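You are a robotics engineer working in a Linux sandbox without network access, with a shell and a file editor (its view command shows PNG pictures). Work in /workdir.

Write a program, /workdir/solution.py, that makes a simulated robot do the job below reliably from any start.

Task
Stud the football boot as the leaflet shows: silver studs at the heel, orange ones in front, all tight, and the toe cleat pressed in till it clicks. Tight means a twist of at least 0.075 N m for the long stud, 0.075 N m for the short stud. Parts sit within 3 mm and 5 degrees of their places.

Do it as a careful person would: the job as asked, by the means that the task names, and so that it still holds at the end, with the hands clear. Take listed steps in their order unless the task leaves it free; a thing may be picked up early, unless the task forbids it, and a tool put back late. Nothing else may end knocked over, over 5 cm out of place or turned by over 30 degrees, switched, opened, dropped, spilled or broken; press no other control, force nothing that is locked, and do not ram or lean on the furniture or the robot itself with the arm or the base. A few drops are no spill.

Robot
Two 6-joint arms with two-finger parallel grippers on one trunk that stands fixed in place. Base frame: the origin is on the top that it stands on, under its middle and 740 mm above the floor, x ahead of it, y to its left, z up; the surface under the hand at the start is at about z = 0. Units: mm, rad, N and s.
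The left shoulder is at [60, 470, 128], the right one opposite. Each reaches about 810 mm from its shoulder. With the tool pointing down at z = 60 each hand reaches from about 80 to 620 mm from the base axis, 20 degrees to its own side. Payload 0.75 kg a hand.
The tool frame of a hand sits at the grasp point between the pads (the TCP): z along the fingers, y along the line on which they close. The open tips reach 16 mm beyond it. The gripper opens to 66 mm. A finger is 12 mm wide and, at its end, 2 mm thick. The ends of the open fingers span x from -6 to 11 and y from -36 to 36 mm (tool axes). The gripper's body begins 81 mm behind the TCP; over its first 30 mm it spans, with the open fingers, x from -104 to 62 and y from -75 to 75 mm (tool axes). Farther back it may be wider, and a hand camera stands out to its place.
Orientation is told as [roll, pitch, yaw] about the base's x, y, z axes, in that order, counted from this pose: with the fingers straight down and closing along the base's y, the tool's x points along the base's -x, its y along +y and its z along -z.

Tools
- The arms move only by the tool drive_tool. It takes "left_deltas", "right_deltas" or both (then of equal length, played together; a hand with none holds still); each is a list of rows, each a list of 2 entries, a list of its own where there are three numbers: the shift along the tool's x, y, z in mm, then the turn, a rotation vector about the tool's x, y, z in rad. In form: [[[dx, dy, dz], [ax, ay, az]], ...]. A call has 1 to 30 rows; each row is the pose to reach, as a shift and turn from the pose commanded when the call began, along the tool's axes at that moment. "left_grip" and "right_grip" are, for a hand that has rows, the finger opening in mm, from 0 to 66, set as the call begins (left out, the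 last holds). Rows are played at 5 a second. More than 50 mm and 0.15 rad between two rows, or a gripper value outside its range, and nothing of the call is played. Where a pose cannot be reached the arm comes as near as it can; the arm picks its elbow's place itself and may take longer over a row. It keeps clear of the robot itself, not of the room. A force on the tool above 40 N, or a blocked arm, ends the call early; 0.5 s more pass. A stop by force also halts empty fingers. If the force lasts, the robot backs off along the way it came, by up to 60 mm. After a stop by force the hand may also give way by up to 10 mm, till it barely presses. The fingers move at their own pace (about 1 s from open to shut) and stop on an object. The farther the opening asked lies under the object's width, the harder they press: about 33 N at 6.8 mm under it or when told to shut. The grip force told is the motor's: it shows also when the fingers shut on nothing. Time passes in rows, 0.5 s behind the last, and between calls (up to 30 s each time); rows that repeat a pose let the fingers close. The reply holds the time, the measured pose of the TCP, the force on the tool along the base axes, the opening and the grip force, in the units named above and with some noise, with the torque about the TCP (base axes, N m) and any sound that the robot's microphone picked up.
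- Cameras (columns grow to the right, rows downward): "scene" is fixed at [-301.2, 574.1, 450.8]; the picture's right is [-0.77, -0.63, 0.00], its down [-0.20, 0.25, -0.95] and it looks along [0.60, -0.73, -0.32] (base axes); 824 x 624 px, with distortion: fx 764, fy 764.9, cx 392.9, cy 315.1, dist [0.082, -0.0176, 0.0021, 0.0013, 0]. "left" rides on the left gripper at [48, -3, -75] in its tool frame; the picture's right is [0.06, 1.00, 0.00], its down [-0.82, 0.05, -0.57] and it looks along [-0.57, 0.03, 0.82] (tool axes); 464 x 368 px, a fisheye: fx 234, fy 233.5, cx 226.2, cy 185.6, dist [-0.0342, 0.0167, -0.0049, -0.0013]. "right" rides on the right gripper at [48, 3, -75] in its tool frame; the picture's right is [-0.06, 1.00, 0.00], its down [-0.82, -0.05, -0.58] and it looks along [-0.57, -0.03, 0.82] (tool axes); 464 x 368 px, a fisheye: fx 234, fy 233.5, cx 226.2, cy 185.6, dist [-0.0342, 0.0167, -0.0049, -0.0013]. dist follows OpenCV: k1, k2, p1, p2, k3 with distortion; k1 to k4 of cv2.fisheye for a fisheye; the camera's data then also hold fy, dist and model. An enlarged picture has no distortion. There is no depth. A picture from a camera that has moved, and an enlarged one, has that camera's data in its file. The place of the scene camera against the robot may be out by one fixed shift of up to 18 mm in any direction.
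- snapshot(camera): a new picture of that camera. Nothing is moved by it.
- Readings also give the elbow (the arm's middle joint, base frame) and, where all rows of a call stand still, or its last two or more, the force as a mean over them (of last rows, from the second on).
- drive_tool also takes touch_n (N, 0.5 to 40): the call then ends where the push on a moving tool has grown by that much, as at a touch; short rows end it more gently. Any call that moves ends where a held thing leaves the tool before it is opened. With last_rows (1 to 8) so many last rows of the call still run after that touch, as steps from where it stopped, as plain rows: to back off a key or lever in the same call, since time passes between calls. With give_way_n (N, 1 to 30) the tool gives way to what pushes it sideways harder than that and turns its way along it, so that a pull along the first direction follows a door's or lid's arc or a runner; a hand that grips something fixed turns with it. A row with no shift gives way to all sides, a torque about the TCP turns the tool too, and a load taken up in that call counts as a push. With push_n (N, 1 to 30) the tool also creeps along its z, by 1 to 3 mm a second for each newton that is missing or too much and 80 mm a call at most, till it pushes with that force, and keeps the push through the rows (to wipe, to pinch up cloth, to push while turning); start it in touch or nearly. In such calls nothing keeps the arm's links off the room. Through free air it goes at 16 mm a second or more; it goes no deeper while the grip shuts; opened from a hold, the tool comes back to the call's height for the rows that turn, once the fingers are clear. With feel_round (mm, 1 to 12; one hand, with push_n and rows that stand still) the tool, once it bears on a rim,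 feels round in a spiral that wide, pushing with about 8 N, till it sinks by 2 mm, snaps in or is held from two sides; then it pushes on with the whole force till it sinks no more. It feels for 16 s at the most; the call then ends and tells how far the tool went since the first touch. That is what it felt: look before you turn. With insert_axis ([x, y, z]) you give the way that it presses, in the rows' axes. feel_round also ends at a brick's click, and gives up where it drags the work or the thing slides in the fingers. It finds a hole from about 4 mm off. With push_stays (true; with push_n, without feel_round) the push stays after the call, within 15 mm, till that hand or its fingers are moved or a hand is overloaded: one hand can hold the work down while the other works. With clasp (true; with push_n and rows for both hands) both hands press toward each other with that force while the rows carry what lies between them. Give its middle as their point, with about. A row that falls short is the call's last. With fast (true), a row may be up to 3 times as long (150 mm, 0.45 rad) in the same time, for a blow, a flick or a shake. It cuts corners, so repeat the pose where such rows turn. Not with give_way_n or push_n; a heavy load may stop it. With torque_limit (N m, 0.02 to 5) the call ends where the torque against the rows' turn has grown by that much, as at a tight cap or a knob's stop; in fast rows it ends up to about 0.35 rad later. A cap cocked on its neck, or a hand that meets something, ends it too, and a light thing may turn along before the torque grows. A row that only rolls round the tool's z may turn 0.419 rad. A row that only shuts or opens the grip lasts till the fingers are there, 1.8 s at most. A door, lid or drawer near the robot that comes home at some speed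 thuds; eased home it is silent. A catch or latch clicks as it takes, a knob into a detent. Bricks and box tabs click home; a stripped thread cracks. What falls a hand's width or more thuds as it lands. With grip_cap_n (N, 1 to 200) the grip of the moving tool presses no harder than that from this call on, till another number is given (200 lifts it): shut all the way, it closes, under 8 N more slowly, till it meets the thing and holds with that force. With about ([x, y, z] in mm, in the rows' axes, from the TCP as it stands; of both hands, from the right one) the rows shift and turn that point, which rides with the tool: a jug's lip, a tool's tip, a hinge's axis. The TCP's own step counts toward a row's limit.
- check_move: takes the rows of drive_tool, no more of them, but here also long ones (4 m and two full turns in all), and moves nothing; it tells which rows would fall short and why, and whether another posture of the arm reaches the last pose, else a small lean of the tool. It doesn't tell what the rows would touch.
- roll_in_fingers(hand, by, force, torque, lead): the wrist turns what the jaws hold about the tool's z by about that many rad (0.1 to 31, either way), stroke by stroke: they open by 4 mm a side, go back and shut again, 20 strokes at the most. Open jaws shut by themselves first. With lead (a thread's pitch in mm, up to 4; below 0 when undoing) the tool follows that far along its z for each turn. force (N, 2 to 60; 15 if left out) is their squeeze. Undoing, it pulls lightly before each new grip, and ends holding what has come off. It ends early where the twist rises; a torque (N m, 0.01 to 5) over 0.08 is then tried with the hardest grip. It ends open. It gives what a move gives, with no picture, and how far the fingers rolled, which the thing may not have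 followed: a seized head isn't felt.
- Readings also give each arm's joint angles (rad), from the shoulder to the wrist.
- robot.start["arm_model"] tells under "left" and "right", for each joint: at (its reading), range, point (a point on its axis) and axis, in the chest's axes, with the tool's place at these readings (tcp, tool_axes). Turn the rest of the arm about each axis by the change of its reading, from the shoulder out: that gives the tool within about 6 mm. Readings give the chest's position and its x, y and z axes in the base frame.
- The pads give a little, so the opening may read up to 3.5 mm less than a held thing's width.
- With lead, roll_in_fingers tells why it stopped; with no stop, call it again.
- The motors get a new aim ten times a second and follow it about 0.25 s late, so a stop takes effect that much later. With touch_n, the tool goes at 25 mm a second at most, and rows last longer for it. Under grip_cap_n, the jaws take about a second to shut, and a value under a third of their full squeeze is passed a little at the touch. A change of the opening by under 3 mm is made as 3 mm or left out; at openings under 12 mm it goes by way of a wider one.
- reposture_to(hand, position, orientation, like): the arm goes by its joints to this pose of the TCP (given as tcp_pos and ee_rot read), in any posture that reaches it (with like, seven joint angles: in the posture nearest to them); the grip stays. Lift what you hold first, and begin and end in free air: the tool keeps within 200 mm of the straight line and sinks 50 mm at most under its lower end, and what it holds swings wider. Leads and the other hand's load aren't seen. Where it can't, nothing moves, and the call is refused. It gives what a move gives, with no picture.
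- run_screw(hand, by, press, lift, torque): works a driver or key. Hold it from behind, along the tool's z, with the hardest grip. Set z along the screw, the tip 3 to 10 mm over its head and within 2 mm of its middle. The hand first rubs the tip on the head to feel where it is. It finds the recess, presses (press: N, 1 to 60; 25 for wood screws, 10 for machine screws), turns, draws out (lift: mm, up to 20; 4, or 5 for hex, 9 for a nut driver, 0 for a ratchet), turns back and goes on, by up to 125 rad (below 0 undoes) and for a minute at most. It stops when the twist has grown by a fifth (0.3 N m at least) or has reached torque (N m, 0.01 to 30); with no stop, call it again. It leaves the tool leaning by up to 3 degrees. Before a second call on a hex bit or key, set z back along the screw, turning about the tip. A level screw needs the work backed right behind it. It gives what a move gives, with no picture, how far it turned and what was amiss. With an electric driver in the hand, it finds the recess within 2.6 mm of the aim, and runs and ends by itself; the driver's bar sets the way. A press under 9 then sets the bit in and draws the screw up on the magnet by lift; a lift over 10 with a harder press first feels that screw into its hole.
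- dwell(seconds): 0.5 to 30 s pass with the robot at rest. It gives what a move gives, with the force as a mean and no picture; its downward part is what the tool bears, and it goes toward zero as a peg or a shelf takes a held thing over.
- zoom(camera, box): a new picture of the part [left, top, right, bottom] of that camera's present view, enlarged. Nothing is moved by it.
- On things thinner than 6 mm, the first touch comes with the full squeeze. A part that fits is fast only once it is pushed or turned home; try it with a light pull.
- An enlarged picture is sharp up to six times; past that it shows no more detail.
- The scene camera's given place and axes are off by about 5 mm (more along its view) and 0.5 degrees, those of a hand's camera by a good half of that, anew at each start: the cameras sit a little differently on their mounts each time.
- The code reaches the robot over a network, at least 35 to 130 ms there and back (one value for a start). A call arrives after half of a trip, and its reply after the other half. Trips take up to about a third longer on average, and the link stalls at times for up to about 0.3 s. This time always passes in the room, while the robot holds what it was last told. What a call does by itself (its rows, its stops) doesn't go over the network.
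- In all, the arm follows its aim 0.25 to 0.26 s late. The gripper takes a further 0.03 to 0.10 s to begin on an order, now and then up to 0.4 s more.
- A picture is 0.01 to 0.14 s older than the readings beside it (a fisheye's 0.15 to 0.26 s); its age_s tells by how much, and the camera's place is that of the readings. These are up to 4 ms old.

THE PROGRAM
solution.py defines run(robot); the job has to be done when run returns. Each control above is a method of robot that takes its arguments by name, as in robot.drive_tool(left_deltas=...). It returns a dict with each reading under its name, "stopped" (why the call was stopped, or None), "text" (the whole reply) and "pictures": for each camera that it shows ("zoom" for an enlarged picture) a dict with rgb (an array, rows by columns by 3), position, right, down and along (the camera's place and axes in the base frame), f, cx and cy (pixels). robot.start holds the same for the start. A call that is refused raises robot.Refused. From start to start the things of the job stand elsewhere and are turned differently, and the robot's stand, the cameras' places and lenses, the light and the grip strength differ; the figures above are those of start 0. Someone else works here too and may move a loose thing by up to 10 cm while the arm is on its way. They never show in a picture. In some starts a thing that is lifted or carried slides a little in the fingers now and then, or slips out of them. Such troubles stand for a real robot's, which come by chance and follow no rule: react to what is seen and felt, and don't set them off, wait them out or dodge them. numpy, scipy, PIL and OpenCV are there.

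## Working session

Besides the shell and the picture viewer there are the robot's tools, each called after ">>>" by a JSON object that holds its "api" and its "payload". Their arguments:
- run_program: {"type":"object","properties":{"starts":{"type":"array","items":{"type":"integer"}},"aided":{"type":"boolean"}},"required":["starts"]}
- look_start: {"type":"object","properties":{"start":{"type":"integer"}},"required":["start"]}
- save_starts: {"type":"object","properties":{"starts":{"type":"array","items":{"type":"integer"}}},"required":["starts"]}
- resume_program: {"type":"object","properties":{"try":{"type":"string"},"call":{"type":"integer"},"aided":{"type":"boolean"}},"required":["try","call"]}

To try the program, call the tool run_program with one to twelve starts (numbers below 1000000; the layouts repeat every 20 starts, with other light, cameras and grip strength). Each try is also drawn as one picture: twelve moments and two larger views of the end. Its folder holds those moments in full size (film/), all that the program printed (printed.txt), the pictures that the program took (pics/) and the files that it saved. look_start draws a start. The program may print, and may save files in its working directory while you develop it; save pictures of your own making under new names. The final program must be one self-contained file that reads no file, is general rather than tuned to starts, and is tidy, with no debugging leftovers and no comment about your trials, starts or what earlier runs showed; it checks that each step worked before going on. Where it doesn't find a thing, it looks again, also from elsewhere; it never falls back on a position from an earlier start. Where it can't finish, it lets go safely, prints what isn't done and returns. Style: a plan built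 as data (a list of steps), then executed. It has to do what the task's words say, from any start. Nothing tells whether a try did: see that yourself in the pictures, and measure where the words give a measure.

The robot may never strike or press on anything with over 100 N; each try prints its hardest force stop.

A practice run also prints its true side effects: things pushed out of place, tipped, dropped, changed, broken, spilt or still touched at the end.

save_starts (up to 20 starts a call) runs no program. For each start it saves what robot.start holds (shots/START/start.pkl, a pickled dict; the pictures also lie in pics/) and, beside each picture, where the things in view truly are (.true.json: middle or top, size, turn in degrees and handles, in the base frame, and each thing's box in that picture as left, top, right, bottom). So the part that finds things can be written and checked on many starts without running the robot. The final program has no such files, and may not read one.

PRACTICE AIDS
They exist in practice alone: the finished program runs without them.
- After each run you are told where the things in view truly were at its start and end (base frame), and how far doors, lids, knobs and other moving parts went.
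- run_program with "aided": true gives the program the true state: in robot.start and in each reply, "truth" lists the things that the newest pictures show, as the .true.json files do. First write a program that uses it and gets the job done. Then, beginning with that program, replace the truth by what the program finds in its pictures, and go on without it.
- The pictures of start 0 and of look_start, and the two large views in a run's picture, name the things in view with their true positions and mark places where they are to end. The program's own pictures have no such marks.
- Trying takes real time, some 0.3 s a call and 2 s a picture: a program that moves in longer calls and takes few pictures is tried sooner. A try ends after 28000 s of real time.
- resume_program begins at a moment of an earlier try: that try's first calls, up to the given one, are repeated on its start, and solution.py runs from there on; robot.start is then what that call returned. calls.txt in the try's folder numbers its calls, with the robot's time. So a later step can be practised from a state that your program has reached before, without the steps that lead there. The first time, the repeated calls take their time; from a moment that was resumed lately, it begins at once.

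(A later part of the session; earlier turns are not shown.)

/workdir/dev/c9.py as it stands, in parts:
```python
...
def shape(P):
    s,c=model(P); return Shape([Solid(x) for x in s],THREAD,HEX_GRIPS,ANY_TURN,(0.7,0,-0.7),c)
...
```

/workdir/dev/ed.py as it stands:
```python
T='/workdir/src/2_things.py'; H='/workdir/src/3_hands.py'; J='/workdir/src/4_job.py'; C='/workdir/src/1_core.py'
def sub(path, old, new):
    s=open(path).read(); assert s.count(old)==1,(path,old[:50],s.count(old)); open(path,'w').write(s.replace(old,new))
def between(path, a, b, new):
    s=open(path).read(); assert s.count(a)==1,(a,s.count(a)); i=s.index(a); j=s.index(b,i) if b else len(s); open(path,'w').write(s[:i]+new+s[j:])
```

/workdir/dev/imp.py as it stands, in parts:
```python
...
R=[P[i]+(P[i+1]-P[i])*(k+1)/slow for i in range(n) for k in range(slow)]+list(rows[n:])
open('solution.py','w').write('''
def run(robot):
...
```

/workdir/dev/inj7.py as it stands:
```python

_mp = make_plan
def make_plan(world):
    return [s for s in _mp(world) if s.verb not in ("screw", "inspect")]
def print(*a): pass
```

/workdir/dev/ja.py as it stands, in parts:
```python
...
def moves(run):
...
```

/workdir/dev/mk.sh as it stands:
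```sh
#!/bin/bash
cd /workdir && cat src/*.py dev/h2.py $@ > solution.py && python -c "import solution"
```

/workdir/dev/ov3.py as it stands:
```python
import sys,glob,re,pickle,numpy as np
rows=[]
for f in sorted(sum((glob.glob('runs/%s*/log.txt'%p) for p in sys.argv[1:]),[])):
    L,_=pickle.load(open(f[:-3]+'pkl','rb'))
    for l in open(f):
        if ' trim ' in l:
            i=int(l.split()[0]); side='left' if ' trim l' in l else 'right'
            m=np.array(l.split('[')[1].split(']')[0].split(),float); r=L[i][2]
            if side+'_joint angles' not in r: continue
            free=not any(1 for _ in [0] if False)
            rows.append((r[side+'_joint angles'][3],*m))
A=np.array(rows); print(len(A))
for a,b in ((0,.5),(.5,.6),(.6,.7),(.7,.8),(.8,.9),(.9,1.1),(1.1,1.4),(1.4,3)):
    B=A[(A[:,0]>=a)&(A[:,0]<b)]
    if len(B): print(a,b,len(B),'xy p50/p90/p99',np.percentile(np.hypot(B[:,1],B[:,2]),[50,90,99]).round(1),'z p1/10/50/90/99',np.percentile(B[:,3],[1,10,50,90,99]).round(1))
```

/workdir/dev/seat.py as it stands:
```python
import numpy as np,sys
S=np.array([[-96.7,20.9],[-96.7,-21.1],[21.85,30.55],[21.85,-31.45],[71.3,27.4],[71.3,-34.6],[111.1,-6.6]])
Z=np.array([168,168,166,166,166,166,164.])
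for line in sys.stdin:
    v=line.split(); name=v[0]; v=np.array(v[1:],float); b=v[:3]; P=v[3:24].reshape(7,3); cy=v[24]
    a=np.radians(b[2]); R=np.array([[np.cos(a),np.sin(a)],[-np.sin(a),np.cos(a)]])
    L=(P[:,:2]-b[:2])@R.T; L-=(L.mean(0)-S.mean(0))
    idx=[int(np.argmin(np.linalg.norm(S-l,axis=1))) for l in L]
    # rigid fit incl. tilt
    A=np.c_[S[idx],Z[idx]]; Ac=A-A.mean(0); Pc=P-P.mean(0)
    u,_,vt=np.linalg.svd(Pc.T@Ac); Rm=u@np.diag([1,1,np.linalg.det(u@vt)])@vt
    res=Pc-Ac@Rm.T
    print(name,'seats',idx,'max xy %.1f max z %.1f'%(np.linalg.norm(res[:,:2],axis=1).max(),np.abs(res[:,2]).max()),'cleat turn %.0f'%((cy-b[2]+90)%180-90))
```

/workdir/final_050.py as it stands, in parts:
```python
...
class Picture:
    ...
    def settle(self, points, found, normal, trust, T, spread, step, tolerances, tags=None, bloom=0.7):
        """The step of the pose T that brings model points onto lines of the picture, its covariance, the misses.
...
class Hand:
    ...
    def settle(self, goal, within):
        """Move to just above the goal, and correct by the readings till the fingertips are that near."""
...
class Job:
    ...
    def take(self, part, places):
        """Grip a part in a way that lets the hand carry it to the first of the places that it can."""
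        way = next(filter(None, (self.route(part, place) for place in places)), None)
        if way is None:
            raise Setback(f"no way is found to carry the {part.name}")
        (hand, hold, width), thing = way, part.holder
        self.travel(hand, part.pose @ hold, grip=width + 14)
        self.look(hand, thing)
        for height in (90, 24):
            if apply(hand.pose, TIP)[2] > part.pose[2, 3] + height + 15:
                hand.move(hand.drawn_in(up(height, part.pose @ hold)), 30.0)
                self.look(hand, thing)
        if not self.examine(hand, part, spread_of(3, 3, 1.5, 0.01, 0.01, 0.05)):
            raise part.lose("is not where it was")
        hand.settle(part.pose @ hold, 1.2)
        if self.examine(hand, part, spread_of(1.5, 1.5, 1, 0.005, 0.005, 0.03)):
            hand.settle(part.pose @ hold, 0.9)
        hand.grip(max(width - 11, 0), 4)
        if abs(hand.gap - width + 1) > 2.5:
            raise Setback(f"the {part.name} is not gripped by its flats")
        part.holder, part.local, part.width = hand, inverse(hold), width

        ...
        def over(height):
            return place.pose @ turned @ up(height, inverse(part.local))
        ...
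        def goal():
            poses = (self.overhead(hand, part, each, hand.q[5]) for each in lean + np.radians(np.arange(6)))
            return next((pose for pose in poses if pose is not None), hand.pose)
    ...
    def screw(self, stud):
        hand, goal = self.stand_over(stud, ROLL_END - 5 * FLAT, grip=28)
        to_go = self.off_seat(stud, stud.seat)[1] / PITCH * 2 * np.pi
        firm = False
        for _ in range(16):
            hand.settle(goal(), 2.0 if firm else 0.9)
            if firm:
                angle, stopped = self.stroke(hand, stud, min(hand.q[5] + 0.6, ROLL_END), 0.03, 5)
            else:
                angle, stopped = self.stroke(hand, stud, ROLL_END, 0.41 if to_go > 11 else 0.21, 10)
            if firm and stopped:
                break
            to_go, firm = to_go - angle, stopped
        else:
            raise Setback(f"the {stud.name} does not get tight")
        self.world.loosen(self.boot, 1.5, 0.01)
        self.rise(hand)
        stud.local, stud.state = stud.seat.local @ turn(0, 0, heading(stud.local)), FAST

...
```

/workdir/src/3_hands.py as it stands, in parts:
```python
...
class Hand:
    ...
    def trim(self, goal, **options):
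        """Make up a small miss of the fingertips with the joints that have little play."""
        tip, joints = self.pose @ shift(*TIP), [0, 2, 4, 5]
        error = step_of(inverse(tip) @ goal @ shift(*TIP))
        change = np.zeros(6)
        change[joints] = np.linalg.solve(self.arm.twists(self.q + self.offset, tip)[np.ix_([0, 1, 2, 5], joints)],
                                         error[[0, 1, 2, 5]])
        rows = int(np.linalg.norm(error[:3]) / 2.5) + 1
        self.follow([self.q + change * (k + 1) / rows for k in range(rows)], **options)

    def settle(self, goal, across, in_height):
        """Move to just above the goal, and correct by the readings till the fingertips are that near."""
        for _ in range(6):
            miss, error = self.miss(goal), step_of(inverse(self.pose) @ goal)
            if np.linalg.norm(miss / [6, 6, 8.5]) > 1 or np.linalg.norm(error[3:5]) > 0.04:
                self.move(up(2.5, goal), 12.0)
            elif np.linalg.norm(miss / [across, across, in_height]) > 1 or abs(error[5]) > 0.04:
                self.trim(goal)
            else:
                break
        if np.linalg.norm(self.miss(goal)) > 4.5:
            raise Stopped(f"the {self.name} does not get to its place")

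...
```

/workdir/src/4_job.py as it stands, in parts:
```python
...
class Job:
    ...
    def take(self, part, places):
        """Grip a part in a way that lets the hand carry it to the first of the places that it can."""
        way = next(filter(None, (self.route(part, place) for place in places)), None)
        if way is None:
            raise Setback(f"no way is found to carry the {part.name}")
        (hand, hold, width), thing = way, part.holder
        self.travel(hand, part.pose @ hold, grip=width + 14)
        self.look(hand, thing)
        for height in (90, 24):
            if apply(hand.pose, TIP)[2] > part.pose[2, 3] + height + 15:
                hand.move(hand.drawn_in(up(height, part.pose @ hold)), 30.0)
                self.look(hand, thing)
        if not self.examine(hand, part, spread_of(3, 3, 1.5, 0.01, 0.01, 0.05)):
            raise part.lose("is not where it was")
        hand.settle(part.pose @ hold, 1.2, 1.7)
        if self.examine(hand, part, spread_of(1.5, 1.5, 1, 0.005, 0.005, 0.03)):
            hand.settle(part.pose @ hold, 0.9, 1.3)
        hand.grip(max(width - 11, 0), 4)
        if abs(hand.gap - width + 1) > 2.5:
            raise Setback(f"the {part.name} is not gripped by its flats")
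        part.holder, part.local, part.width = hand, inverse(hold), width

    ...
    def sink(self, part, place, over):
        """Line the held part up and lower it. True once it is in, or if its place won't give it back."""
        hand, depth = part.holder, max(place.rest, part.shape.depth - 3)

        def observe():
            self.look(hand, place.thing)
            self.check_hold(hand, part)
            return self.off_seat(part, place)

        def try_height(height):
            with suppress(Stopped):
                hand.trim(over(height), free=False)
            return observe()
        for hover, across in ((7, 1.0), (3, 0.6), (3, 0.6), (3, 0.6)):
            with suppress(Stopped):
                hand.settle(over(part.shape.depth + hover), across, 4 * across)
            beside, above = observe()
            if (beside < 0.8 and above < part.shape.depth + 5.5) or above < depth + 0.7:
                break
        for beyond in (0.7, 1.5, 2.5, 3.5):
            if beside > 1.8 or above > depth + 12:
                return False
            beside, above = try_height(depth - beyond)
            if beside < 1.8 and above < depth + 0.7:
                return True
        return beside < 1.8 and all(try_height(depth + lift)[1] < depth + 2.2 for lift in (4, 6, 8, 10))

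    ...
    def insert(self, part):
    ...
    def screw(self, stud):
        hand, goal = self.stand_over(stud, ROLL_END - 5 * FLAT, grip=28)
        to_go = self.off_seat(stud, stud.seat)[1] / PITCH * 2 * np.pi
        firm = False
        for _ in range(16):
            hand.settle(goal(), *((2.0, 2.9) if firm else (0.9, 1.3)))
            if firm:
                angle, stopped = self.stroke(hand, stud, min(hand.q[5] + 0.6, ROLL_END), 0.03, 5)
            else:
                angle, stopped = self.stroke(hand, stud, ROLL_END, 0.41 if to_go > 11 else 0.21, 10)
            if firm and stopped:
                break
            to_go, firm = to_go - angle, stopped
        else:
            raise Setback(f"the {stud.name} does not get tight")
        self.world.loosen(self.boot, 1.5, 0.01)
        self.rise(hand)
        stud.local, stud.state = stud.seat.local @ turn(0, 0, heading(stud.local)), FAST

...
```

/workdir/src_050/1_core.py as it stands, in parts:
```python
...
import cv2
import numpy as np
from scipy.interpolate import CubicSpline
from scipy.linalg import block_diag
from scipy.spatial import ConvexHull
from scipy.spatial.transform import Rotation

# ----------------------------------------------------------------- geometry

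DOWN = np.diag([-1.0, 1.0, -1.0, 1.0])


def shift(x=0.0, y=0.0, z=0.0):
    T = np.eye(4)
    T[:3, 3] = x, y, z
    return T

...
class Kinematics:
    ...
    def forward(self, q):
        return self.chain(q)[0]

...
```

```bash
cd /workdir; cat > dev/imp2.py <<'E'
import sys,numpy as np
sys.path.insert(0,'dev'); from ja import *
m=[m for m in moves('054_start13') if m['i']==250][0]
aim=m['arm'].forward(m['A'][-1]); ang=R.from_matrix((aim@S.DOWN)[:3,:3]).as_euler('xyz')
open('solution.py','w').write('''
import numpy as np
def run(robot):
    pos, ang, down = np.array(%r), %r, np.array(%r)
    like = robot.start["right_joint angles"]; out = {}
    for dy in (0, 1, -1, 2, -2, 0.5, -0.5, 1.5, -1.5, 3, -3):
        for stride in (2.5, 0.7):
            robot.reposture_to(hand="right", position=(pos + [0, 0, 8]).tolist(), orientation=ang, like=like)
            robot.drive_tool(right_deltas=[[(down * 8 + [0, dy, 0]).tolist(), [0, 0, 0]]] * 2)
            n = int(np.ceil(12 / stride))
            r = robot.drive_tool(right_deltas=[[(down * 12 * (k + 1) / n).tolist(), [0, 0, 0]] for k in range(n)])
            out.setdefault(stride, []).append("%%s%%.0fN@%%.1f" %% ("STOP" if r["stopped"] else "", np.linalg.norm(r["right_wrist_force"]), r["right_tcp_pos"][2]))
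            robot.drive_tool(right_deltas=[[(-down * d).tolist(), [0, 0, 0]] for d in (10, 20, 28, 28)])
    for k, v in out.items(): print(k, " ".join(v))
'''%(aim[:3,3].tolist(),ang.tolist(),(-aim[2,:3]).tolist()))
E
python dev/imp2.py
```

```text
(no output)
```

>>> {"api": "resume_program", "payload": {"try": "054_start13", "call": 252}}

```text
start 13: the program ran to its end; ended at 522 s after 88 calls; force stops 2, the hardest at 40 N; side effects: boot stud3 is still touched; picture: runs/056_start13/film.png
truly, at the start (base frame, mm): mounted football boot middle [277.0, 84.0, 85.0], turned 9.0 degrees; long stud middle [305.0, 190.0, 25.0], turned -90.0 degrees; long stud middle [245.0, 190.0, 25.0], turned -90.0 degrees; short stud middle [320.0, -230.0, 23.0], turned -90.0 degrees; short stud middle [265.0, -230.0, 23.0], turned -90.0 degrees; short stud middle [320.0, -285.0, 23.0], turned -90.0 degrees; short stud middle [265.0, -285.0, 23.0], turned -90.0 degrees; toe cleat middle [210.0, -257.0, 24.0], turned -90.0 degrees; stud kit board middle [275.0, -25.0, 10.0], turned -90.0 degrees; stud leaflet middle [570.0, -26.0, 133.0], turned -88.0 degrees
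truly, at the end (base frame, mm): mounted football boot middle [278.0, 83.0, 85.0], turned 1.0 degrees; long stud middle [182.0, 103.0, 173.0], turned -149.0 degrees; long stud middle [182.0, 61.0, 173.0], turned -139.0 degrees; short stud middle [300.0, 57.0, 202.0], turned -68.0 degrees; short stud middle [350.0, 50.0, 171.0], turned -119.0 degrees; short stud middle [300.0, 114.0, 171.0], turned -44.0 degrees; short stud middle [349.0, 112.0, 171.0], turned -164.0 degrees; toe cleat middle [211.0, -257.0, 24.0], turned -90.0 degrees; stud kit board middle [275.0, -25.0, 10.0], turned -90.0 degrees; stud leaflet middle [570.0, -26.0, 133.0], turned -88.0 degrees
2.5 14N@183.5 14N@183.6 10N@183.0 17N@182.8 14N@184.7 16N@184.7 14N@184.1 13N@182.3 14N@184.3 16N@182.1 14N@184.3
0.7 14N@183.4 14N@183.0 12N@182.7 13N@182.5 15N@184.7 13N@182.4 6N@182.3 14N@182.0 17N@184.3 6N@182.0 15N@184.1
```

```bash
cd /workdir; PYTHONPATH=dev python - <<'E'
from ed import *
sub(H, 'rows = int(np.linalg.norm(error[:3]) / 2.5) + 1', 'rows = int(np.linalg.norm(error[:3]) / 0.8) + 1')
E
dev/mk.sh dev/inj7.py; python dev/ov3.py 054_start18108 054_start13 054_start20350 054_start8 054_start17987
```

```text
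273
0.7 0.8 23 xy p50/p90/p99 [0.4 0.9 1.4] z p1/10/50/90/99 [-2.8 -1.9  1.3  4.9  7.6]
0.8 0.9 68 xy p50/p90/p99 [0.5 1.1 1.7] z p1/10/50/90/99 [-5.2 -2.7  0.4  3.5  5.3]
0.9 1.1 63 xy p50/p90/p99 [0.5 1.1 1.3] z p1/10/50/90/99 [-2.6 -1.7  0.3  2.   3.1]
1.1 1.4 20 xy p50/p90/p99 [0.3 1.  1.3] z p1/10/50/90/99 [-3.6 -0.6  0.3  1.   2.7]
1.4 3 99 xy p50/p90/p99 [0.9 1.6 2.5] z p1/10/50/90/99 [-0.5  0.1  0.7  1.2  1.9]
```

>>> {"api": "run_program", "payload": {"starts": [18108,13,20350,8,17987]}}

```text
start 18108: the program ran to its end; ended at 469 s after 270 calls; force stops 0; side effects: none; picture: runs/057_start18108/film.png
truly, at the start (base frame, mm): mounted football boot middle [302.0, 0.0, 85.0], turned -13.0 degrees; long stud middle [355.0, 190.0, 25.0], turned -90.0 degrees; long stud middle [295.0, 190.0, 25.0], turned -90.0 degrees; short stud middle [370.0, -230.0, 23.0], turned -90.0 degrees; short stud middle [315.0, -230.0, 23.0], turned -90.0 degrees; short stud middle [370.0, -285.0, 23.0], turned -90.0 degrees; short stud middle [315.0, -285.0, 23.0], turned -90.0 degrees; toe cleat middle [260.0, -257.0, 24.0], turned -90.0 degrees; stud kit board middle [325.0, -25.0, 10.0], turned -90.0 degrees; stud leaflet middle [620.0, -25.0, 133.0], turned -90.0 degrees
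truly, at the end (base frame, mm): mounted football boot middle [302.0, 0.0, 85.0], turned -13.0 degrees; long stud middle [211.0, 40.0, 173.0], turned -13.0 degrees; long stud middle [202.0, -1.0, 172.0], turned -103.0 degrees; short stud middle [315.0, -37.0, 170.0], turned -118.0 degrees; short stud middle [362.0, -51.0, 171.0], turned 17.0 degrees; short stud middle [329.0, 24.0, 172.0], turned -133.0 degrees; short stud middle [376.0, 10.0, 172.0], turned 2.0 degrees; toe cleat middle [408.0, -32.0, 165.0], turned 168.0 degrees

start 13: the program ran to its end; ended at 526 s after 315 calls; force stops 0; side effects: none; picture: runs/057_start13/film.png
truly, at the start (base frame, mm): mounted football boot middle [277.0, 84.0, 85.0], turned 9.0 degrees; long stud middle [305.0, 190.0, 25.0], turned -90.0 degrees; long stud middle [245.0, 190.0, 25.0], turned -90.0 degrees; short stud middle [320.0, -230.0, 23.0], turned -90.0 degrees; short stud middle [265.0, -230.0, 23.0], turned -90.0 degrees; short stud middle [320.0, -285.0, 23.0], turned -90.0 degrees; short stud middle [265.0, -285.0, 23.0], turned -90.0 degrees; toe cleat middle [210.0, -257.0, 24.0], turned -90.0 degrees; stud kit board middle [275.0, -25.0, 10.0], turned -90.0 degrees; stud leaflet middle [570.0, -26.0, 133.0], turned -88.0 degrees
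truly, at the end (base frame, mm): mounted football boot middle [277.0, 84.0, 85.0], turned 9.0 degrees; long stud middle [179.0, 90.0, 173.0], turned -140.0 degrees; long stud middle [185.0, 48.0, 173.0], turned -141.0 degrees; short stud middle [304.0, 57.0, 171.0], turned -66.0 degrees; short stud middle [353.0, 62.0, 171.0], turned -111.0 degrees; short stud middle [294.0, 119.0, 171.0], turned -36.0 degrees; short stud middle [343.0, 123.0, 171.0], turned 129.0 degrees; toe cleat middle [388.0, 96.0, 164.0], turned 10.0 degrees

start 20350: the program ran to its end; ended at 481 s after 277 calls; force stops 0; side effects: none; picture: runs/057_start20350/film.png
truly, at the start (base frame, mm): mounted football boot middle [268.0, -46.0, 85.0], turned 52.0 degrees; long stud middle [305.0, 190.0, 25.0], turned -90.0 degrees; long stud middle [245.0, 190.0, 25.0], turned -90.0 degrees; short stud middle [320.0, -230.0, 23.0], turned -90.0 degrees; short stud middle [265.0, -230.0, 23.0], turned -90.0 degrees; short stud middle [320.0, -285.0, 23.0], turned -90.0 degrees; short stud middle [265.0, -285.0, 23.0], turned -90.0 degrees; toe cleat middle [210.0, -258.0, 24.0], turned -90.0 degrees; stud kit board middle [275.0, -25.0, 10.0], turned -90.0 degrees; stud leaflet middle [574.0, -39.0, 133.0], turned -90.0 degrees
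truly, at the end (base frame, mm): mounted football boot middle [268.0, -46.0, 85.0], turned 52.0 degrees; long stud middle [192.0, -109.0, 173.0], turned -158.0 degrees; long stud middle [225.0, -135.0, 173.0], turned 7.0 degrees; short stud middle [306.0, -48.0, 171.0], turned -83.0 degrees; short stud middle [258.0, -10.0, 171.0], turned -128.0 degrees; short stud middle [339.0, -11.0, 171.0], turned -113.0 degrees; short stud middle [291.0, 27.0, 171.0], turned -54.0 degrees; toe cleat middle [342.0, 38.0, 164.0], turned -128.0 degrees

start 8: the program ran to its end; ended at 434 s after 249 calls; force stops 0; side effects: none; picture: runs/057_start8/film.png
truly, at the start (base frame, mm): mounted football boot middle [302.0, 0.0, 85.0], turned -13.0 degrees; long stud middle [355.0, 190.0, 25.0], turned -90.0 degrees; long stud middle [295.0, 190.0, 25.0], turned -90.0 degrees; short stud middle [370.0, -230.0, 23.0], turned -90.0 degrees; short stud middle [315.0, -230.0, 23.0], turned -90.0 degrees; short stud middle [370.0, -285.0, 23.0], turned -90.0 degrees; short stud middle [315.0, -285.0, 23.0], turned -90.0 degrees; toe cleat middle [260.0, -257.0, 24.0], turned -90.0 degrees; stud kit board middle [325.0, -25.0, 10.0], turned -90.0 degrees; stud leaflet middle [620.0, -25.0, 133.0], turned -90.0 degrees
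truly, at the end (base frame, mm): mounted football boot middle [301.0, -1.0, 85.0], turned -13.0 degrees; long stud middle [211.0, 41.0, 173.0], turned 168.0 degrees; long stud middle [201.0, 0.0, 172.0], turned -103.0 degrees; short stud middle [314.0, -38.0, 170.0], turned -118.0 degrees; short stud middle [361.0, -52.0, 171.0], turned 17.0 degrees; short stud middle [329.0, 23.0, 172.0], turned -132.0 degrees; short stud middle [376.0, 8.0, 172.0], turned 1.0 degrees; toe cleat middle [407.0, -34.0, 165.0], turned 167.0 degrees

start 17987: the program ran to its end; ended at 466 s after 271 calls; force stops 0; side effects: none; picture: runs/057_start17987/film.png
truly, at the start (base frame, mm): mounted football boot middle [307.0, -52.0, 85.0], turned 18.0 degrees; long stud middle [355.0, 240.0, 25.0], turned -90.0 degrees; long stud middle [295.0, 240.0, 25.0], turned -90.0 degrees; short stud middle [370.0, -180.0, 23.0], turned -90.0 degrees; short stud middle [315.0, -180.0, 23.0], turned -90.0 degrees; short stud middle [370.0, -235.0, 23.0], turned -90.0 degrees; short stud middle [315.0, -235.0, 23.0], turned -90.0 degrees; toe cleat middle [260.0, -208.0, 24.0], turned -90.0 degrees; stud kit board middle [325.0, 25.0, 10.0], turned -90.0 degrees; stud leaflet middle [619.0, 40.0, 133.0], turned -90.0 degrees
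truly, at the end (base frame, mm): mounted football boot middle [307.0, -52.0, 85.0], turned 18.0 degrees; long stud middle [209.0, -61.0, 173.0], turned -177.0 degrees; long stud middle [222.0, -101.0, 173.0], turned 3.0 degrees; short stud middle [338.0, -75.0, 171.0], turned -162.0 degrees; short stud middle [386.0, -63.0, 171.0], turned 122.0 degrees; short stud middle [319.0, -16.0, 171.0], turned 3.0 degrees; short stud middle [367.0, -4.0, 171.0], turned -117.0 degrees; toe cleat middle [415.0, -24.0, 164.0], turned -162.0 degrees
```

```bash
cd /workdir; python dev/ov3.py 057; python dev/ov.py 057 | head -4; grep -E "SETBACK|passed its limit" runs/057*/log.txt | cut -c10-150; for r in 054 057; do cat runs/${r}_start{18108,13,20350,8,17987}/log.txt | grep -c " trim "; done
```

```text
256
0.6 0.7 1 xy p50/p90/p99 [0.4 0.4 0.4] z p1/10/50/90/99 [3.3 3.3 3.3 3.3 3.3]
0.7 0.8 31 xy p50/p90/p99 [0.4 0.9 1.1] z p1/10/50/90/99 [-3.1 -1.7  0.2  4.   5.6]
0.8 0.9 59 xy p50/p90/p99 [0.5 1.2 2.1] z p1/10/50/90/99 [-5.1 -2.3  0.2  2.   4.4]
0.9 1.1 75 xy p50/p90/p99 [0.7 1.3 1.9] z p1/10/50/90/99 [-3.1 -1.3  0.4  2.9  4.4]
1.1 1.4 15 xy p50/p90/p99 [0.4 1.  1.4] z p1/10/50/90/99 [-1.6 -1.4  0.2  1.7  2.3]
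1.4 3 75 xy p50/p90/p99 [0.8 1.4 1.9] z p1/10/50/90/99 [-0.7 -0.   0.6  1.2  1.6]
31 first [ 9.6  9.6 12.4 16.1 17.7 18.1 18.4] low [ 6.7  8.4 10.6 13.6 16.9 17.5]
[15.3  6.7 12.8 14.2] ('runs/057_start8/log.txt', 111, 'orange stud')
[ 9.6 10.3] ('runs/057_start20350/log.txt', 79, 'silver stud')
[ 9.6 14.9] ('runs/057_start18108/log.txt', 222, 'orange stud')
273
256
```

```bash
cd /workdir; PYTHONPATH=dev python - <<'E'
from ed import *
sub(H, '''    def settle(self, goal, across, in_height):
        """Move to just above the goal, and correct by the readings till the fingertips are that near."""
''', '''    def settle(self, goal, within, slack=1.4):
        """Move to just above the goal and correct till the fingertips are that near, or slack times that in height."""
''')
sub(H, 'np.linalg.norm(miss / [6, 6, 8.5]) > 1 or', 'np.linalg.norm(miss / [1, 1, 1.4]) > 6 or')
sub(H, 'np.linalg.norm(miss / [across, across, in_height]) > 1 or', 'np.linalg.norm(miss / [1, 1, slack]) > within or')
sub(J, 'hand.settle(part.pose @ hold, 1.2, 1.7)', 'hand.settle(part.pose @ hold, 1.2)')
sub(J, 'hand.settle(part.pose @ hold, 0.9, 1.3)', 'hand.settle(part.pose @ hold, 0.9)')
sub(J, 'hand.settle(goal(), *((2.0, 2.9) if firm else (0.9, 1.3)))', 'hand.settle(goal(), 2.0 if firm else 0.9)')
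sub(J, 'for hover, across in (', 'for hover, within in (')
sub(J, 'hand.settle(over(part.shape.depth + hover), across, 4 * across)', 'hand.settle(over(part.shape.depth + hover), within, slack=4)')
E
cat src/*.py > solution.py; python -c "import solution"; awk 'length > 120' solution.py | wc -l; diff final_050.py solution.py; cp solution.py final_058.py; rm -rf src_058; cp -r src src_058
```

```text
0
783c783
<         rows = int(np.linalg.norm(error[:3]) / 2.5) + 1
---
>         rows = int(np.linalg.norm(error[:3]) / 0.8) + 1
786,787c786,787
<     def settle(self, goal, within):
<         """Move to just above the goal, and correct by the readings till the fingertips are that near."""
---
>     def settle(self, goal, within, slack=1.4):
>         """Move to just above the goal and correct till the fingertips are that near, or slack times that in height."""
789,791c789,790
<             miss = np.linalg.norm(self.miss(goal) * [1, 1, 0.7])
<             error = step_of(inverse(self.pose) @ goal)
<             if miss > 6 or np.linalg.norm(error[3:5]) > 0.04:
---
>             miss, error = self.miss(goal), step_of(inverse(self.pose) @ goal)
>             if np.linalg.norm(miss / [1, 1, 1.4]) > 6 or np.linalg.norm(error[3:5]) > 0.04:
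793c792
<             elif miss > within or abs(error[5]) > 0.04:
---
>             elif np.linalg.norm(miss / [1, 1, slack]) > within or abs(error[5]) > 0.04:
1231c1230
<         for _ in range(3):
---
>         for hover, within in ((7, 1.0), (3, 0.6), (3, 0.6), (3, 0.6)):
1233c1232
<                 hand.settle(over(part.shape.depth + 3), 0.6)
---
>                 hand.settle(over(part.shape.depth + hover), within, slack=4)
1235c1234
<             if beside < 0.8 or above < depth + 0.7:
---
>             if (beside < 0.8 and above < part.shape.depth + 5.5) or above < depth + 0.7:
```

>>> {"api": "run_program", "payload": {"starts": [30112,31233,32354,33475,34596,35617,36738,37859,38968,39080,40190,41307]}}

```text
start 30112: the program ran to its end; ended at 1361 s after 749 calls; force stops 0; side effects: none; picture: runs/058_start30112/film.png
truly, at the start (base frame, mm): mounted football boot middle [302.0, 94.0, 85.0], turned -141.0 degrees; long stud middle [355.0, 290.0, 25.0], turned -90.0 degrees; long stud middle [295.0, 290.0, 25.0], turned -90.0 degrees; short stud middle [370.0, -130.0, 23.0], turned -90.0 degrees; short stud middle [315.0, -130.0, 23.0], turned -90.0 degrees; short stud middle [370.0, -185.0, 23.0], turned -90.0 degrees; short stud middle [315.0, -185.0, 23.0], turned -90.0 degrees; toe cleat middle [260.0, -157.0, 24.0], turned -90.0 degrees; stud kit board middle [325.0, 75.0, 10.0], turned -90.0 degrees; stud leaflet middle [620.0, 75.0, 133.0], turned -90.0 degrees
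truly, at the end (base frame, mm): mounted football boot middle [303.0, 94.0, 85.0], turned -141.0 degrees; long stud middle [365.0, 171.0, 168.0], turned 85.0 degrees; long stud middle [391.0, 139.0, 168.0], turned 114.0 degrees; short stud middle [266.0, 27.0, 166.0], turned 159.0 degrees; short stud middle [226.0, 75.0, 166.0], turned 159.0 degrees; short stud middle [306.0, 56.0, 166.0], turned -157.0 degrees; short stud middle [267.0, 104.0, 166.0], turned 174.0 degrees; toe cleat middle [213.0, 28.0, 164.0], turned 40.0 degrees

start 31233: the program ran to its end; ended at 1588 s after 888 calls; force stops 0; side effects: none; picture: runs/058_start31233/film.png
truly, at the start (base frame, mm): mounted football boot middle [277.0, 84.0, 85.0], turned 9.0 degrees; long stud middle [305.0, 190.0, 25.0], turned -90.0 degrees; long stud middle [245.0, 190.0, 25.0], turned -90.0 degrees; short stud middle [320.0, -230.0, 23.0], turned -90.0 degrees; short stud middle [265.0, -230.0, 23.0], turned -90.0 degrees; short stud middle [320.0, -285.0, 23.0], turned -90.0 degrees; short stud middle [265.0, -285.0, 23.0], turned -90.0 degrees; toe cleat middle [210.0, -257.0, 24.0], turned -90.0 degrees; stud kit board middle [275.0, -25.0, 10.0], turned -90.0 degrees; stud leaflet middle [570.0, -26.0, 133.0], turned -88.0 degrees
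truly, at the end (base frame, mm): mounted football boot middle [278.0, 84.0, 85.0], turned 9.0 degrees; long stud middle [180.0, 90.0, 168.0], turned 173.0 degrees; long stud middle [186.0, 48.0, 168.0], turned -141.0 degrees; short stud middle [305.0, 57.0, 166.0], turned -51.0 degrees; short stud middle [354.0, 62.0, 166.0], turned -111.0 degrees; short stud middle [295.0, 118.0, 166.0], turned -36.0 degrees; short stud middle [344.0, 123.0, 166.0], turned 114.0 degrees; toe cleat middle [389.0, 96.0, 164.0], turned 9.0 degrees
screw silver stud: the silver stud does not stand in its seat

start 32354: the program ran to its end; ended at 1414 s after 753 calls; force stops 0; side effects: none; picture: runs/058_start32354/film.png
truly, at the start (base frame, mm): mounted football boot middle [258.0, 37.0, 85.0], turned -5.0 degrees; long stud middle [305.0, 190.0, 25.0], turned -90.0 degrees; long stud middle [245.0, 190.0, 25.0], turned -90.0 degrees; short stud middle [320.0, -230.0, 23.0], turned -90.0 degrees; short stud middle [265.0, -230.0, 23.0], turned -90.0 degrees; short stud middle [320.0, -285.0, 23.0], turned -90.0 degrees; short stud middle [265.0, -285.0, 23.0], turned -90.0 degrees; toe cleat middle [210.0, -257.0, 24.0], turned -90.0 degrees; stud kit board middle [275.0, -25.0, 10.0], turned -90.0 degrees; stud leaflet middle [570.0, -25.0, 133.0], turned -90.0 degrees
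truly, at the end (base frame, mm): mounted football boot middle [257.0, 37.0, 84.0], turned -4.0 degrees; long stud middle [162.0, 66.0, 166.0], turned 11.0 degrees; long stud middle [159.0, 24.0, 166.0], turned -95.0 degrees; short stud middle [276.0, 4.0, 165.0], turned -170.0 degrees; short stud middle [325.0, -3.0, 166.0], turned 100.0 degrees; short stud middle [281.0, 66.0, 165.0], turned -110.0 degrees; short stud middle [330.0, 59.0, 166.0], turned -126.0 degrees; toe cleat middle [367.0, 22.0, 164.0], turned 176.0 degrees

start 33475: the program ran to its end; ended at 1387 s after 768 calls; force stops 0; side effects: none; picture: runs/058_start33475/film.png
truly, at the start (base frame, mm): mounted football boot middle [222.0, 35.0, 85.0], turned -13.0 degrees; long stud middle [255.0, 190.0, 25.0], turned -90.0 degrees; long stud middle [195.0, 190.0, 25.0], turned -90.0 degrees; short stud middle [270.0, -230.0, 23.0], turned -90.0 degrees; short stud middle [215.0, -230.0, 23.0], turned -90.0 degrees; short stud middle [270.0, -285.0, 23.0], turned -90.0 degrees; short stud middle [215.0, -285.0, 23.0], turned -90.0 degrees; toe cleat middle [160.0, -257.0, 24.0], turned -90.0 degrees; stud kit board middle [225.0, -25.0, 10.0], turned -90.0 degrees; stud leaflet middle [522.0, 50.0, 133.0], turned -90.0 degrees
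truly, at the end (base frame, mm): mounted football boot middle [223.0, 36.0, 85.0], turned -13.0 degrees; long stud middle [134.0, 78.0, 168.0], turned -14.0 degrees; long stud middle [124.0, 37.0, 168.0], turned -103.0 degrees; short stud middle [237.0, 1.0, 166.0], turned 167.0 degrees; short stud middle [285.0, -13.0, 166.0], turned 2.0 degrees; short stud middle [251.0, 61.0, 166.0], turned -118.0 degrees; short stud middle [299.0, 47.0, 166.0], turned 1.0 degrees; toe cleat middle [330.0, 5.0, 164.0], turned 168.0 degrees

start 34596: the program ran to its end; ended at 1525 s after 827 calls; force stops 0; side effects: none; picture: runs/058_start34596/film.png
truly, at the start (base frame, mm): mounted football boot middle [219.0, 7.0, 85.0], turned 46.0 degrees; long stud middle [255.0, 190.0, 25.0], turned -90.0 degrees; long stud middle [195.0, 190.0, 25.0], turned -90.0 degrees; short stud middle [270.0, -230.0, 23.0], turned -90.0 degrees; short stud middle [215.0, -230.0, 23.0], turned -90.0 degrees; short stud middle [270.0, -285.0, 23.0], turned -90.0 degrees; short stud middle [215.0, -285.0, 23.0], turned -90.0 degrees; toe cleat middle [160.0, -257.0, 24.0], turned -90.0 degrees; stud leaflet middle [520.0, -25.0, 133.0], turned -90.0 degrees; stud kit board middle [225.0, -25.0, 10.0], turned -90.0 degrees
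truly, at the end (base frame, mm): mounted football boot middle [220.0, 8.0, 85.0], turned 47.0 degrees; long stud middle [139.0, -48.0, 168.0], turned -43.0 degrees; long stud middle [170.0, -77.0, 168.0], turned 167.0 degrees; short stud middle [258.0, 3.0, 166.0], turned -119.0 degrees; short stud middle [212.0, 45.0, 166.0], turned -178.0 degrees; short stud middle [294.0, 37.0, 166.0], turned 1.0 degrees; short stud middle [248.0, 79.0, 166.0], turned 17.0 degrees; toe cleat middle [301.0, 85.0, 164.0], turned -133.0 degrees

start 35617: the program ran to its end; ended at 1521 s after 811 calls; force stops 0; side effects: none; picture: runs/058_start35617/film.png
truly, at the start (base frame, mm): mounted football boot middle [249.0, -11.0, 83.0], turned -171.0 degrees; long stud middle [305.0, 190.0, 25.0], turned -90.0 degrees; long stud middle [245.0, 190.0, 25.0], turned -90.0 degrees; short stud middle [320.0, -230.0, 23.0], turned -90.0 degrees; short stud middle [265.0, -230.0, 23.0], turned -90.0 degrees; short stud middle [320.0, -285.0, 23.0], turned -90.0 degrees; short stud middle [265.0, -285.0, 23.0], turned -90.0 degrees; toe cleat middle [210.0, -257.0, 24.0], turned -90.0 degrees; stud kit board middle [275.0, -25.0, 10.0], turned -90.0 degrees
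truly, at the end (base frame, mm): mounted football boot middle [248.0, -9.0, 83.0], turned -171.0 degrees; long stud middle [339.0, 27.0, 168.0], turned -142.0 degrees; long stud middle [346.0, -14.0, 168.0], turned 38.0 degrees; short stud middle [181.0, -48.0, 164.0], turned 114.0 degrees; short stud middle [231.0, -43.0, 165.0], turned -37.0 degrees; short stud middle [171.0, 13.0, 164.0], turned 144.0 degrees; short stud middle [220.0, 18.0, 165.0], turned 174.0 degrees; toe cleat middle [136.0, -21.0, 162.0], turned 9.0 degrees

start 36738: the program ran to its end; ended at 1449 s after 780 calls; force stops 0; side effects: none; picture: runs/058_start36738/film.png
truly, at the start (base frame, mm): mounted football boot middle [233.0, -57.0, 83.0], turned 162.0 degrees; long stud middle [305.0, 190.0, 25.0], turned -90.0 degrees; long stud middle [245.0, 190.0, 25.0], turned -90.0 degrees; short stud middle [320.0, -230.0, 23.0], turned -90.0 degrees; short stud middle [265.0, -230.0, 23.0], turned -90.0 degrees; short stud middle [320.0, -285.0, 23.0], turned -90.0 degrees; short stud middle [265.0, -285.0, 23.0], turned -90.0 degrees; toe cleat middle [210.0, -257.0, 24.0], turned -90.0 degrees; stud kit board middle [275.0, -25.0, 10.0], turned -90.0 degrees; stud leaflet middle [570.0, -19.0, 133.0], turned -92.0 degrees
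truly, at the end (base frame, mm): mounted football boot middle [230.0, -58.0, 83.0], turned 163.0 degrees; long stud middle [327.0, -66.0, 168.0], turned -137.0 degrees; long stud middle [315.0, -106.0, 168.0], turned 13.0 degrees; short stud middle [199.0, -81.0, 164.0], turned 117.0 degrees; short stud middle [153.0, -64.0, 164.0], turned -79.0 degrees; short stud middle [217.0, -22.0, 165.0], turned 87.0 degrees; short stud middle [171.0, -4.0, 164.0], turned 162.0 degrees; toe cleat middle [124.0, -19.0, 162.0], turned -17.0 degrees

start 37859: the program ran to its end; ended at 1389 s after 764 calls; force stops 0; side effects: none; picture: runs/058_start37859/film.png
truly, at the start (base frame, mm): mounted football boot middle [240.0, 109.0, 85.0], turned -57.0 degrees; long stud middle [298.0, 287.0, 25.0], turned -88.0 degrees; long stud middle [238.0, 285.0, 25.0], turned -88.0 degrees; short stud middle [325.0, -133.0, 23.0], turned -88.0 degrees; short stud middle [270.0, -134.0, 23.0], turned -88.0 degrees; short stud middle [327.0, -188.0, 23.0], turned -88.0 degrees; short stud middle [272.0, -189.0, 23.0], turned -88.0 degrees; toe cleat middle [216.0, -164.0, 24.0], turned -88.0 degrees; stud kit board middle [274.0, 71.0, 10.0], turned -88.0 degrees; stud leaflet middle [571.0, 65.0, 133.0], turned -90.0 degrees
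truly, at the end (base frame, mm): mounted football boot middle [241.0, 109.0, 85.0], turned -57.0 degrees; long stud middle [206.0, 201.0, 168.0], turned -57.0 degrees; long stud middle [171.0, 178.0, 168.0], turned 137.0 degrees; short stud middle [251.0, 30.0, 166.0], turned 152.0 degrees; short stud middle [227.0, 73.0, 166.0], turned -162.0 degrees; short stud middle [303.0, 64.0, 166.0], turned -102.0 degrees; short stud middle [279.0, 107.0, 166.0], turned 122.0 degrees; toe cleat middle [296.0, 12.0, 164.0], turned 123.0 degrees

start 38968: the program ran to its end; ended at 1505 s after 793 calls; force stops 0; side effects: none; picture: runs/058_start38968/film.png
truly, at the start (base frame, mm): mounted football boot middle [302.0, 1.0, 85.0], turned -13.0 degrees; long stud middle [355.0, 190.0, 25.0], turned -90.0 degrees; long stud middle [295.0, 190.0, 25.0], turned -90.0 degrees; short stud middle [370.0, -230.0, 23.0], turned -90.0 degrees; short stud middle [315.0, -230.0, 23.0], turned -90.0 degrees; short stud middle [370.0, -285.0, 23.0], turned -90.0 degrees; short stud middle [315.0, -285.0, 23.0], turned -90.0 degrees; toe cleat middle [260.0, -257.0, 24.0], turned -90.0 degrees; stud kit board middle [325.0, -25.0, 10.0], turned -90.0 degrees; stud leaflet middle [620.0, -25.0, 133.0], turned -90.0 degrees
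truly, at the end (base frame, mm): mounted football boot middle [303.0, -3.0, 85.0], turned -13.0 degrees; long stud middle [213.0, 39.0, 168.0], turned 2.0 degrees; long stud middle [203.0, -2.0, 167.0], turned -120.0 degrees; short stud middle [316.0, -39.0, 165.0], turned -178.0 degrees; short stud middle [363.0, -54.0, 166.0], turned 1.0 degrees; short stud middle [330.0, 21.0, 167.0], turned -136.0 degrees; short stud middle [377.0, 6.0, 167.0], turned -14.0 degrees; toe cleat middle [408.0, -36.0, 165.0], turned 167.0 degrees
screw orange stud: the right hand does not get to its place

start 39080: the program ran to its end; ended at 1373 s after 766 calls; force stops 1, the hardest at 40 N; side effects: none; picture: runs/058_start39080/film.png
truly, at the start (base frame, mm): mounted football boot middle [220.0, 5.0, 85.0], turned -65.0 degrees; long stud middle [255.0, 240.0, 25.0], turned -90.0 degrees; long stud middle [195.0, 240.0, 25.0], turned -90.0 degrees; short stud middle [270.0, -180.0, 23.0], turned -90.0 degrees; short stud middle [215.0, -180.0, 23.0], turned -90.0 degrees; short stud middle [270.0, -235.0, 23.0], turned -90.0 degrees; short stud middle [215.0, -235.0, 23.0], turned -90.0 degrees; toe cleat middle [160.0, -208.0, 24.0], turned -90.0 degrees; stud kit board middle [225.0, 25.0, 10.0], turned -90.0 degrees; stud leaflet middle [520.0, 25.0, 133.0], turned -90.0 degrees
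truly, at the end (base frame, mm): mounted football boot middle [220.0, 6.0, 85.0], turned -65.0 degrees; long stud middle [199.0, 102.0, 168.0], turned -65.0 degrees; long stud middle [161.0, 84.0, 168.0], turned -171.0 degrees; short stud middle [219.0, -74.0, 166.0], turned 69.0 degrees; short stud middle [201.0, -27.0, 166.0], turned -6.0 degrees; short stud middle [276.0, -47.0, 166.0], turned -35.0 degrees; short stud middle [258.0, -1.0, 166.0], turned -66.0 degrees; toe cleat middle [262.0, -98.0, 164.0], turned -65.0 degrees

start 40190: the program ran to its end; ended at 1427 s after 753 calls; force stops 0; side effects: none; picture: runs/058_start40190/film.png
truly, at the start (base frame, mm): mounted football boot middle [268.0, -46.0, 85.0], turned 52.0 degrees; long stud middle [305.0, 190.0, 25.0], turned -90.0 degrees; long stud middle [245.0, 190.0, 25.0], turned -90.0 degrees; short stud middle [320.0, -230.0, 23.0], turned -90.0 degrees; short stud middle [265.0, -230.0, 23.0], turned -90.0 degrees; short stud middle [320.0, -285.0, 23.0], turned -90.0 degrees; short stud middle [265.0, -285.0, 23.0], turned -90.0 degrees; toe cleat middle [210.0, -257.0, 24.0], turned -90.0 degrees; stud kit board middle [275.0, -25.0, 10.0], turned -90.0 degrees; stud leaflet middle [574.0, -38.0, 133.0], turned -90.0 degrees
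truly, at the end (base frame, mm): mounted football boot middle [268.0, -44.0, 85.0], turned 52.0 degrees; long stud middle [192.0, -107.0, 168.0], turned -173.0 degrees; long stud middle [225.0, -133.0, 168.0], turned -8.0 degrees; short stud middle [306.0, -46.0, 166.0], turned -113.0 degrees; short stud middle [257.0, -8.0, 166.0], turned -99.0 degrees; short stud middle [339.0, -9.0, 166.0], turned -173.0 degrees; short stud middle [290.0, 29.0, 166.0], turned -84.0 degrees; toe cleat middle [341.0, 40.0, 164.0], turned -128.0 degrees
insert orange stud: the orange stud has tipped in the fingers

start 41307: the program ran to its end; ended at 1389 s after 759 calls; force stops 0; side effects: none; picture: runs/058_start41307/film.png
truly, at the start (base frame, mm): mounted football boot middle [307.0, -52.0, 85.0], turned 18.0 degrees; long stud middle [355.0, 240.0, 25.0], turned -90.0 degrees; long stud middle [295.0, 240.0, 25.0], turned -90.0 degrees; short stud middle [370.0, -180.0, 23.0], turned -90.0 degrees; short stud middle [315.0, -180.0, 23.0], turned -90.0 degrees; short stud middle [370.0, -235.0, 23.0], turned -90.0 degrees; short stud middle [315.0, -235.0, 23.0], turned -90.0 degrees; toe cleat middle [260.0, -207.0, 24.0], turned -90.0 degrees; stud kit board middle [325.0, 25.0, 10.0], turned -90.0 degrees; stud leaflet middle [619.0, 40.0, 133.0], turned -90.0 degrees
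truly, at the end (base frame, mm): mounted football boot middle [308.0, -51.0, 85.0], turned 17.0 degrees; long stud middle [209.0, -60.0, 168.0], turned 137.0 degrees; long stud middle [222.0, -100.0, 168.0], turned -13.0 degrees; short stud middle [338.0, -74.0, 166.0], turned 151.0 degrees; short stud middle [386.0, -63.0, 166.0], turned -148.0 degrees; short stud middle [319.0, -15.0, 166.0], turned -13.0 degrees; short stud middle [367.0, -3.0, 166.0], turned -133.0 degrees; toe cleat middle [416.0, -24.0, 164.0], turned -162.0 degrees
```

```bash
cd /workdir; python dev/seat.py <<E
30112 303 94 -141 365 171 168 391 139 168 266 27 166 226 75 166 306 56 166 267 104 166 213 28 164 40
31233 278 84 9 180 90 168 186 48 168 305 57 166 354 62 166 295 118 166 344 123 166 389 96 164 9
32354 257 37 -4 162 66 166 159 24 166 276 4 165 325 -3 166 281 66 165 330 59 166 367 22 164 176
33475 223 36 -13 134 78 168 124 37 168 237 1 166 285 -13 166 251 61 166 299 47 166 330 5 164 168
34596 220 8 47 139 -48 168 170 -77 168 258 3 166 212 45 166 294 37 166 248 79 166 301 85 164 -133
35617 248 -9 -171 339 27 168 346 -14 168 181 -48 164 231 -43 165 171 13 164 220 18 165 136 -21 162 9
36738 230 -58 163 327 -66 168 315 -106 168 199 -81 164 153 -64 164 217 -22 165 171 -4 164 124 -19 162 -17
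37859 241 109 -57 206 201 168 171 178 168 251 30 166 227 73 166 303 64 166 279 107 166 296 12 164 123
38968 303 -3 -13 213 39 168 203 -2 167 316 -39 165 363 -54 166 330 21 167 377 6 167 408 -36 165 167
39080 220 6 -65 199 102 168 161 84 168 219 -74 166 201 -27 166 276 -47 166 258 -1 166 262 -98 164 -65
40190 268 -44 52 192 -107 168 225 -133 168 306 -46 166 257 -8 166 339 -9 166 290 29 166 341 40 164 -128
41307 308 -51 17 209 -60 168 222 -100 168 338 -74 166 386 -63 166 319 -15 166 367 -3 166 416 -24 164 -162
E
cat runs/058_*/printed.txt | cut -c1-100; cmp solution.py final_058.py && echo same
```

```text
30112 seats [1, 0, 4, 5, 2, 3, 6] max xy 0.5 max z 0.0 cleat turn 1
31233 seats [0, 1, 3, 5, 2, 4, 6] max xy 0.6 max z 0.0 cleat turn 0
32354 seats [0, 1, 3, 5, 2, 4, 6] max xy 0.3 max z 0.3 cleat turn 0
33475 seats [0, 1, 3, 5, 2, 4, 6] max xy 0.5 max z 0.0 cleat turn 1
34596 seats [0, 1, 3, 2, 5, 4, 6] max xy 0.6 max z 0.0 cleat turn 0
35617 seats [1, 0, 4, 2, 5, 3, 6] max xy 0.6 max z 0.3 cleat turn 0
36738 seats [1, 0, 2, 4, 3, 5, 6] max xy 0.6 max z 0.4 cleat turn 0
37859 seats [0, 1, 5, 3, 4, 2, 6] max xy 0.3 max z 0.0 cleat turn 0
38968 seats [0, 1, 3, 5, 2, 4, 6] max xy 0.6 max z 0.5 cleat turn 0
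39080 seats [0, 1, 5, 3, 4, 2, 6] max xy 0.7 max z 0.0 cleat turn 0
40190 seats [0, 1, 3, 2, 5, 4, 6] max xy 0.3 max z 0.0 cleat turn 0
41307 seats [0, 1, 3, 5, 2, 4, 6] max xy 0.5 max z 0.0 cleat turn 1
screw silver stud: the silver stud does not stand in its seat
screw orange stud: the right hand does not get to its place
insert orange stud: the orange stud has tipped in the fingers
same
```

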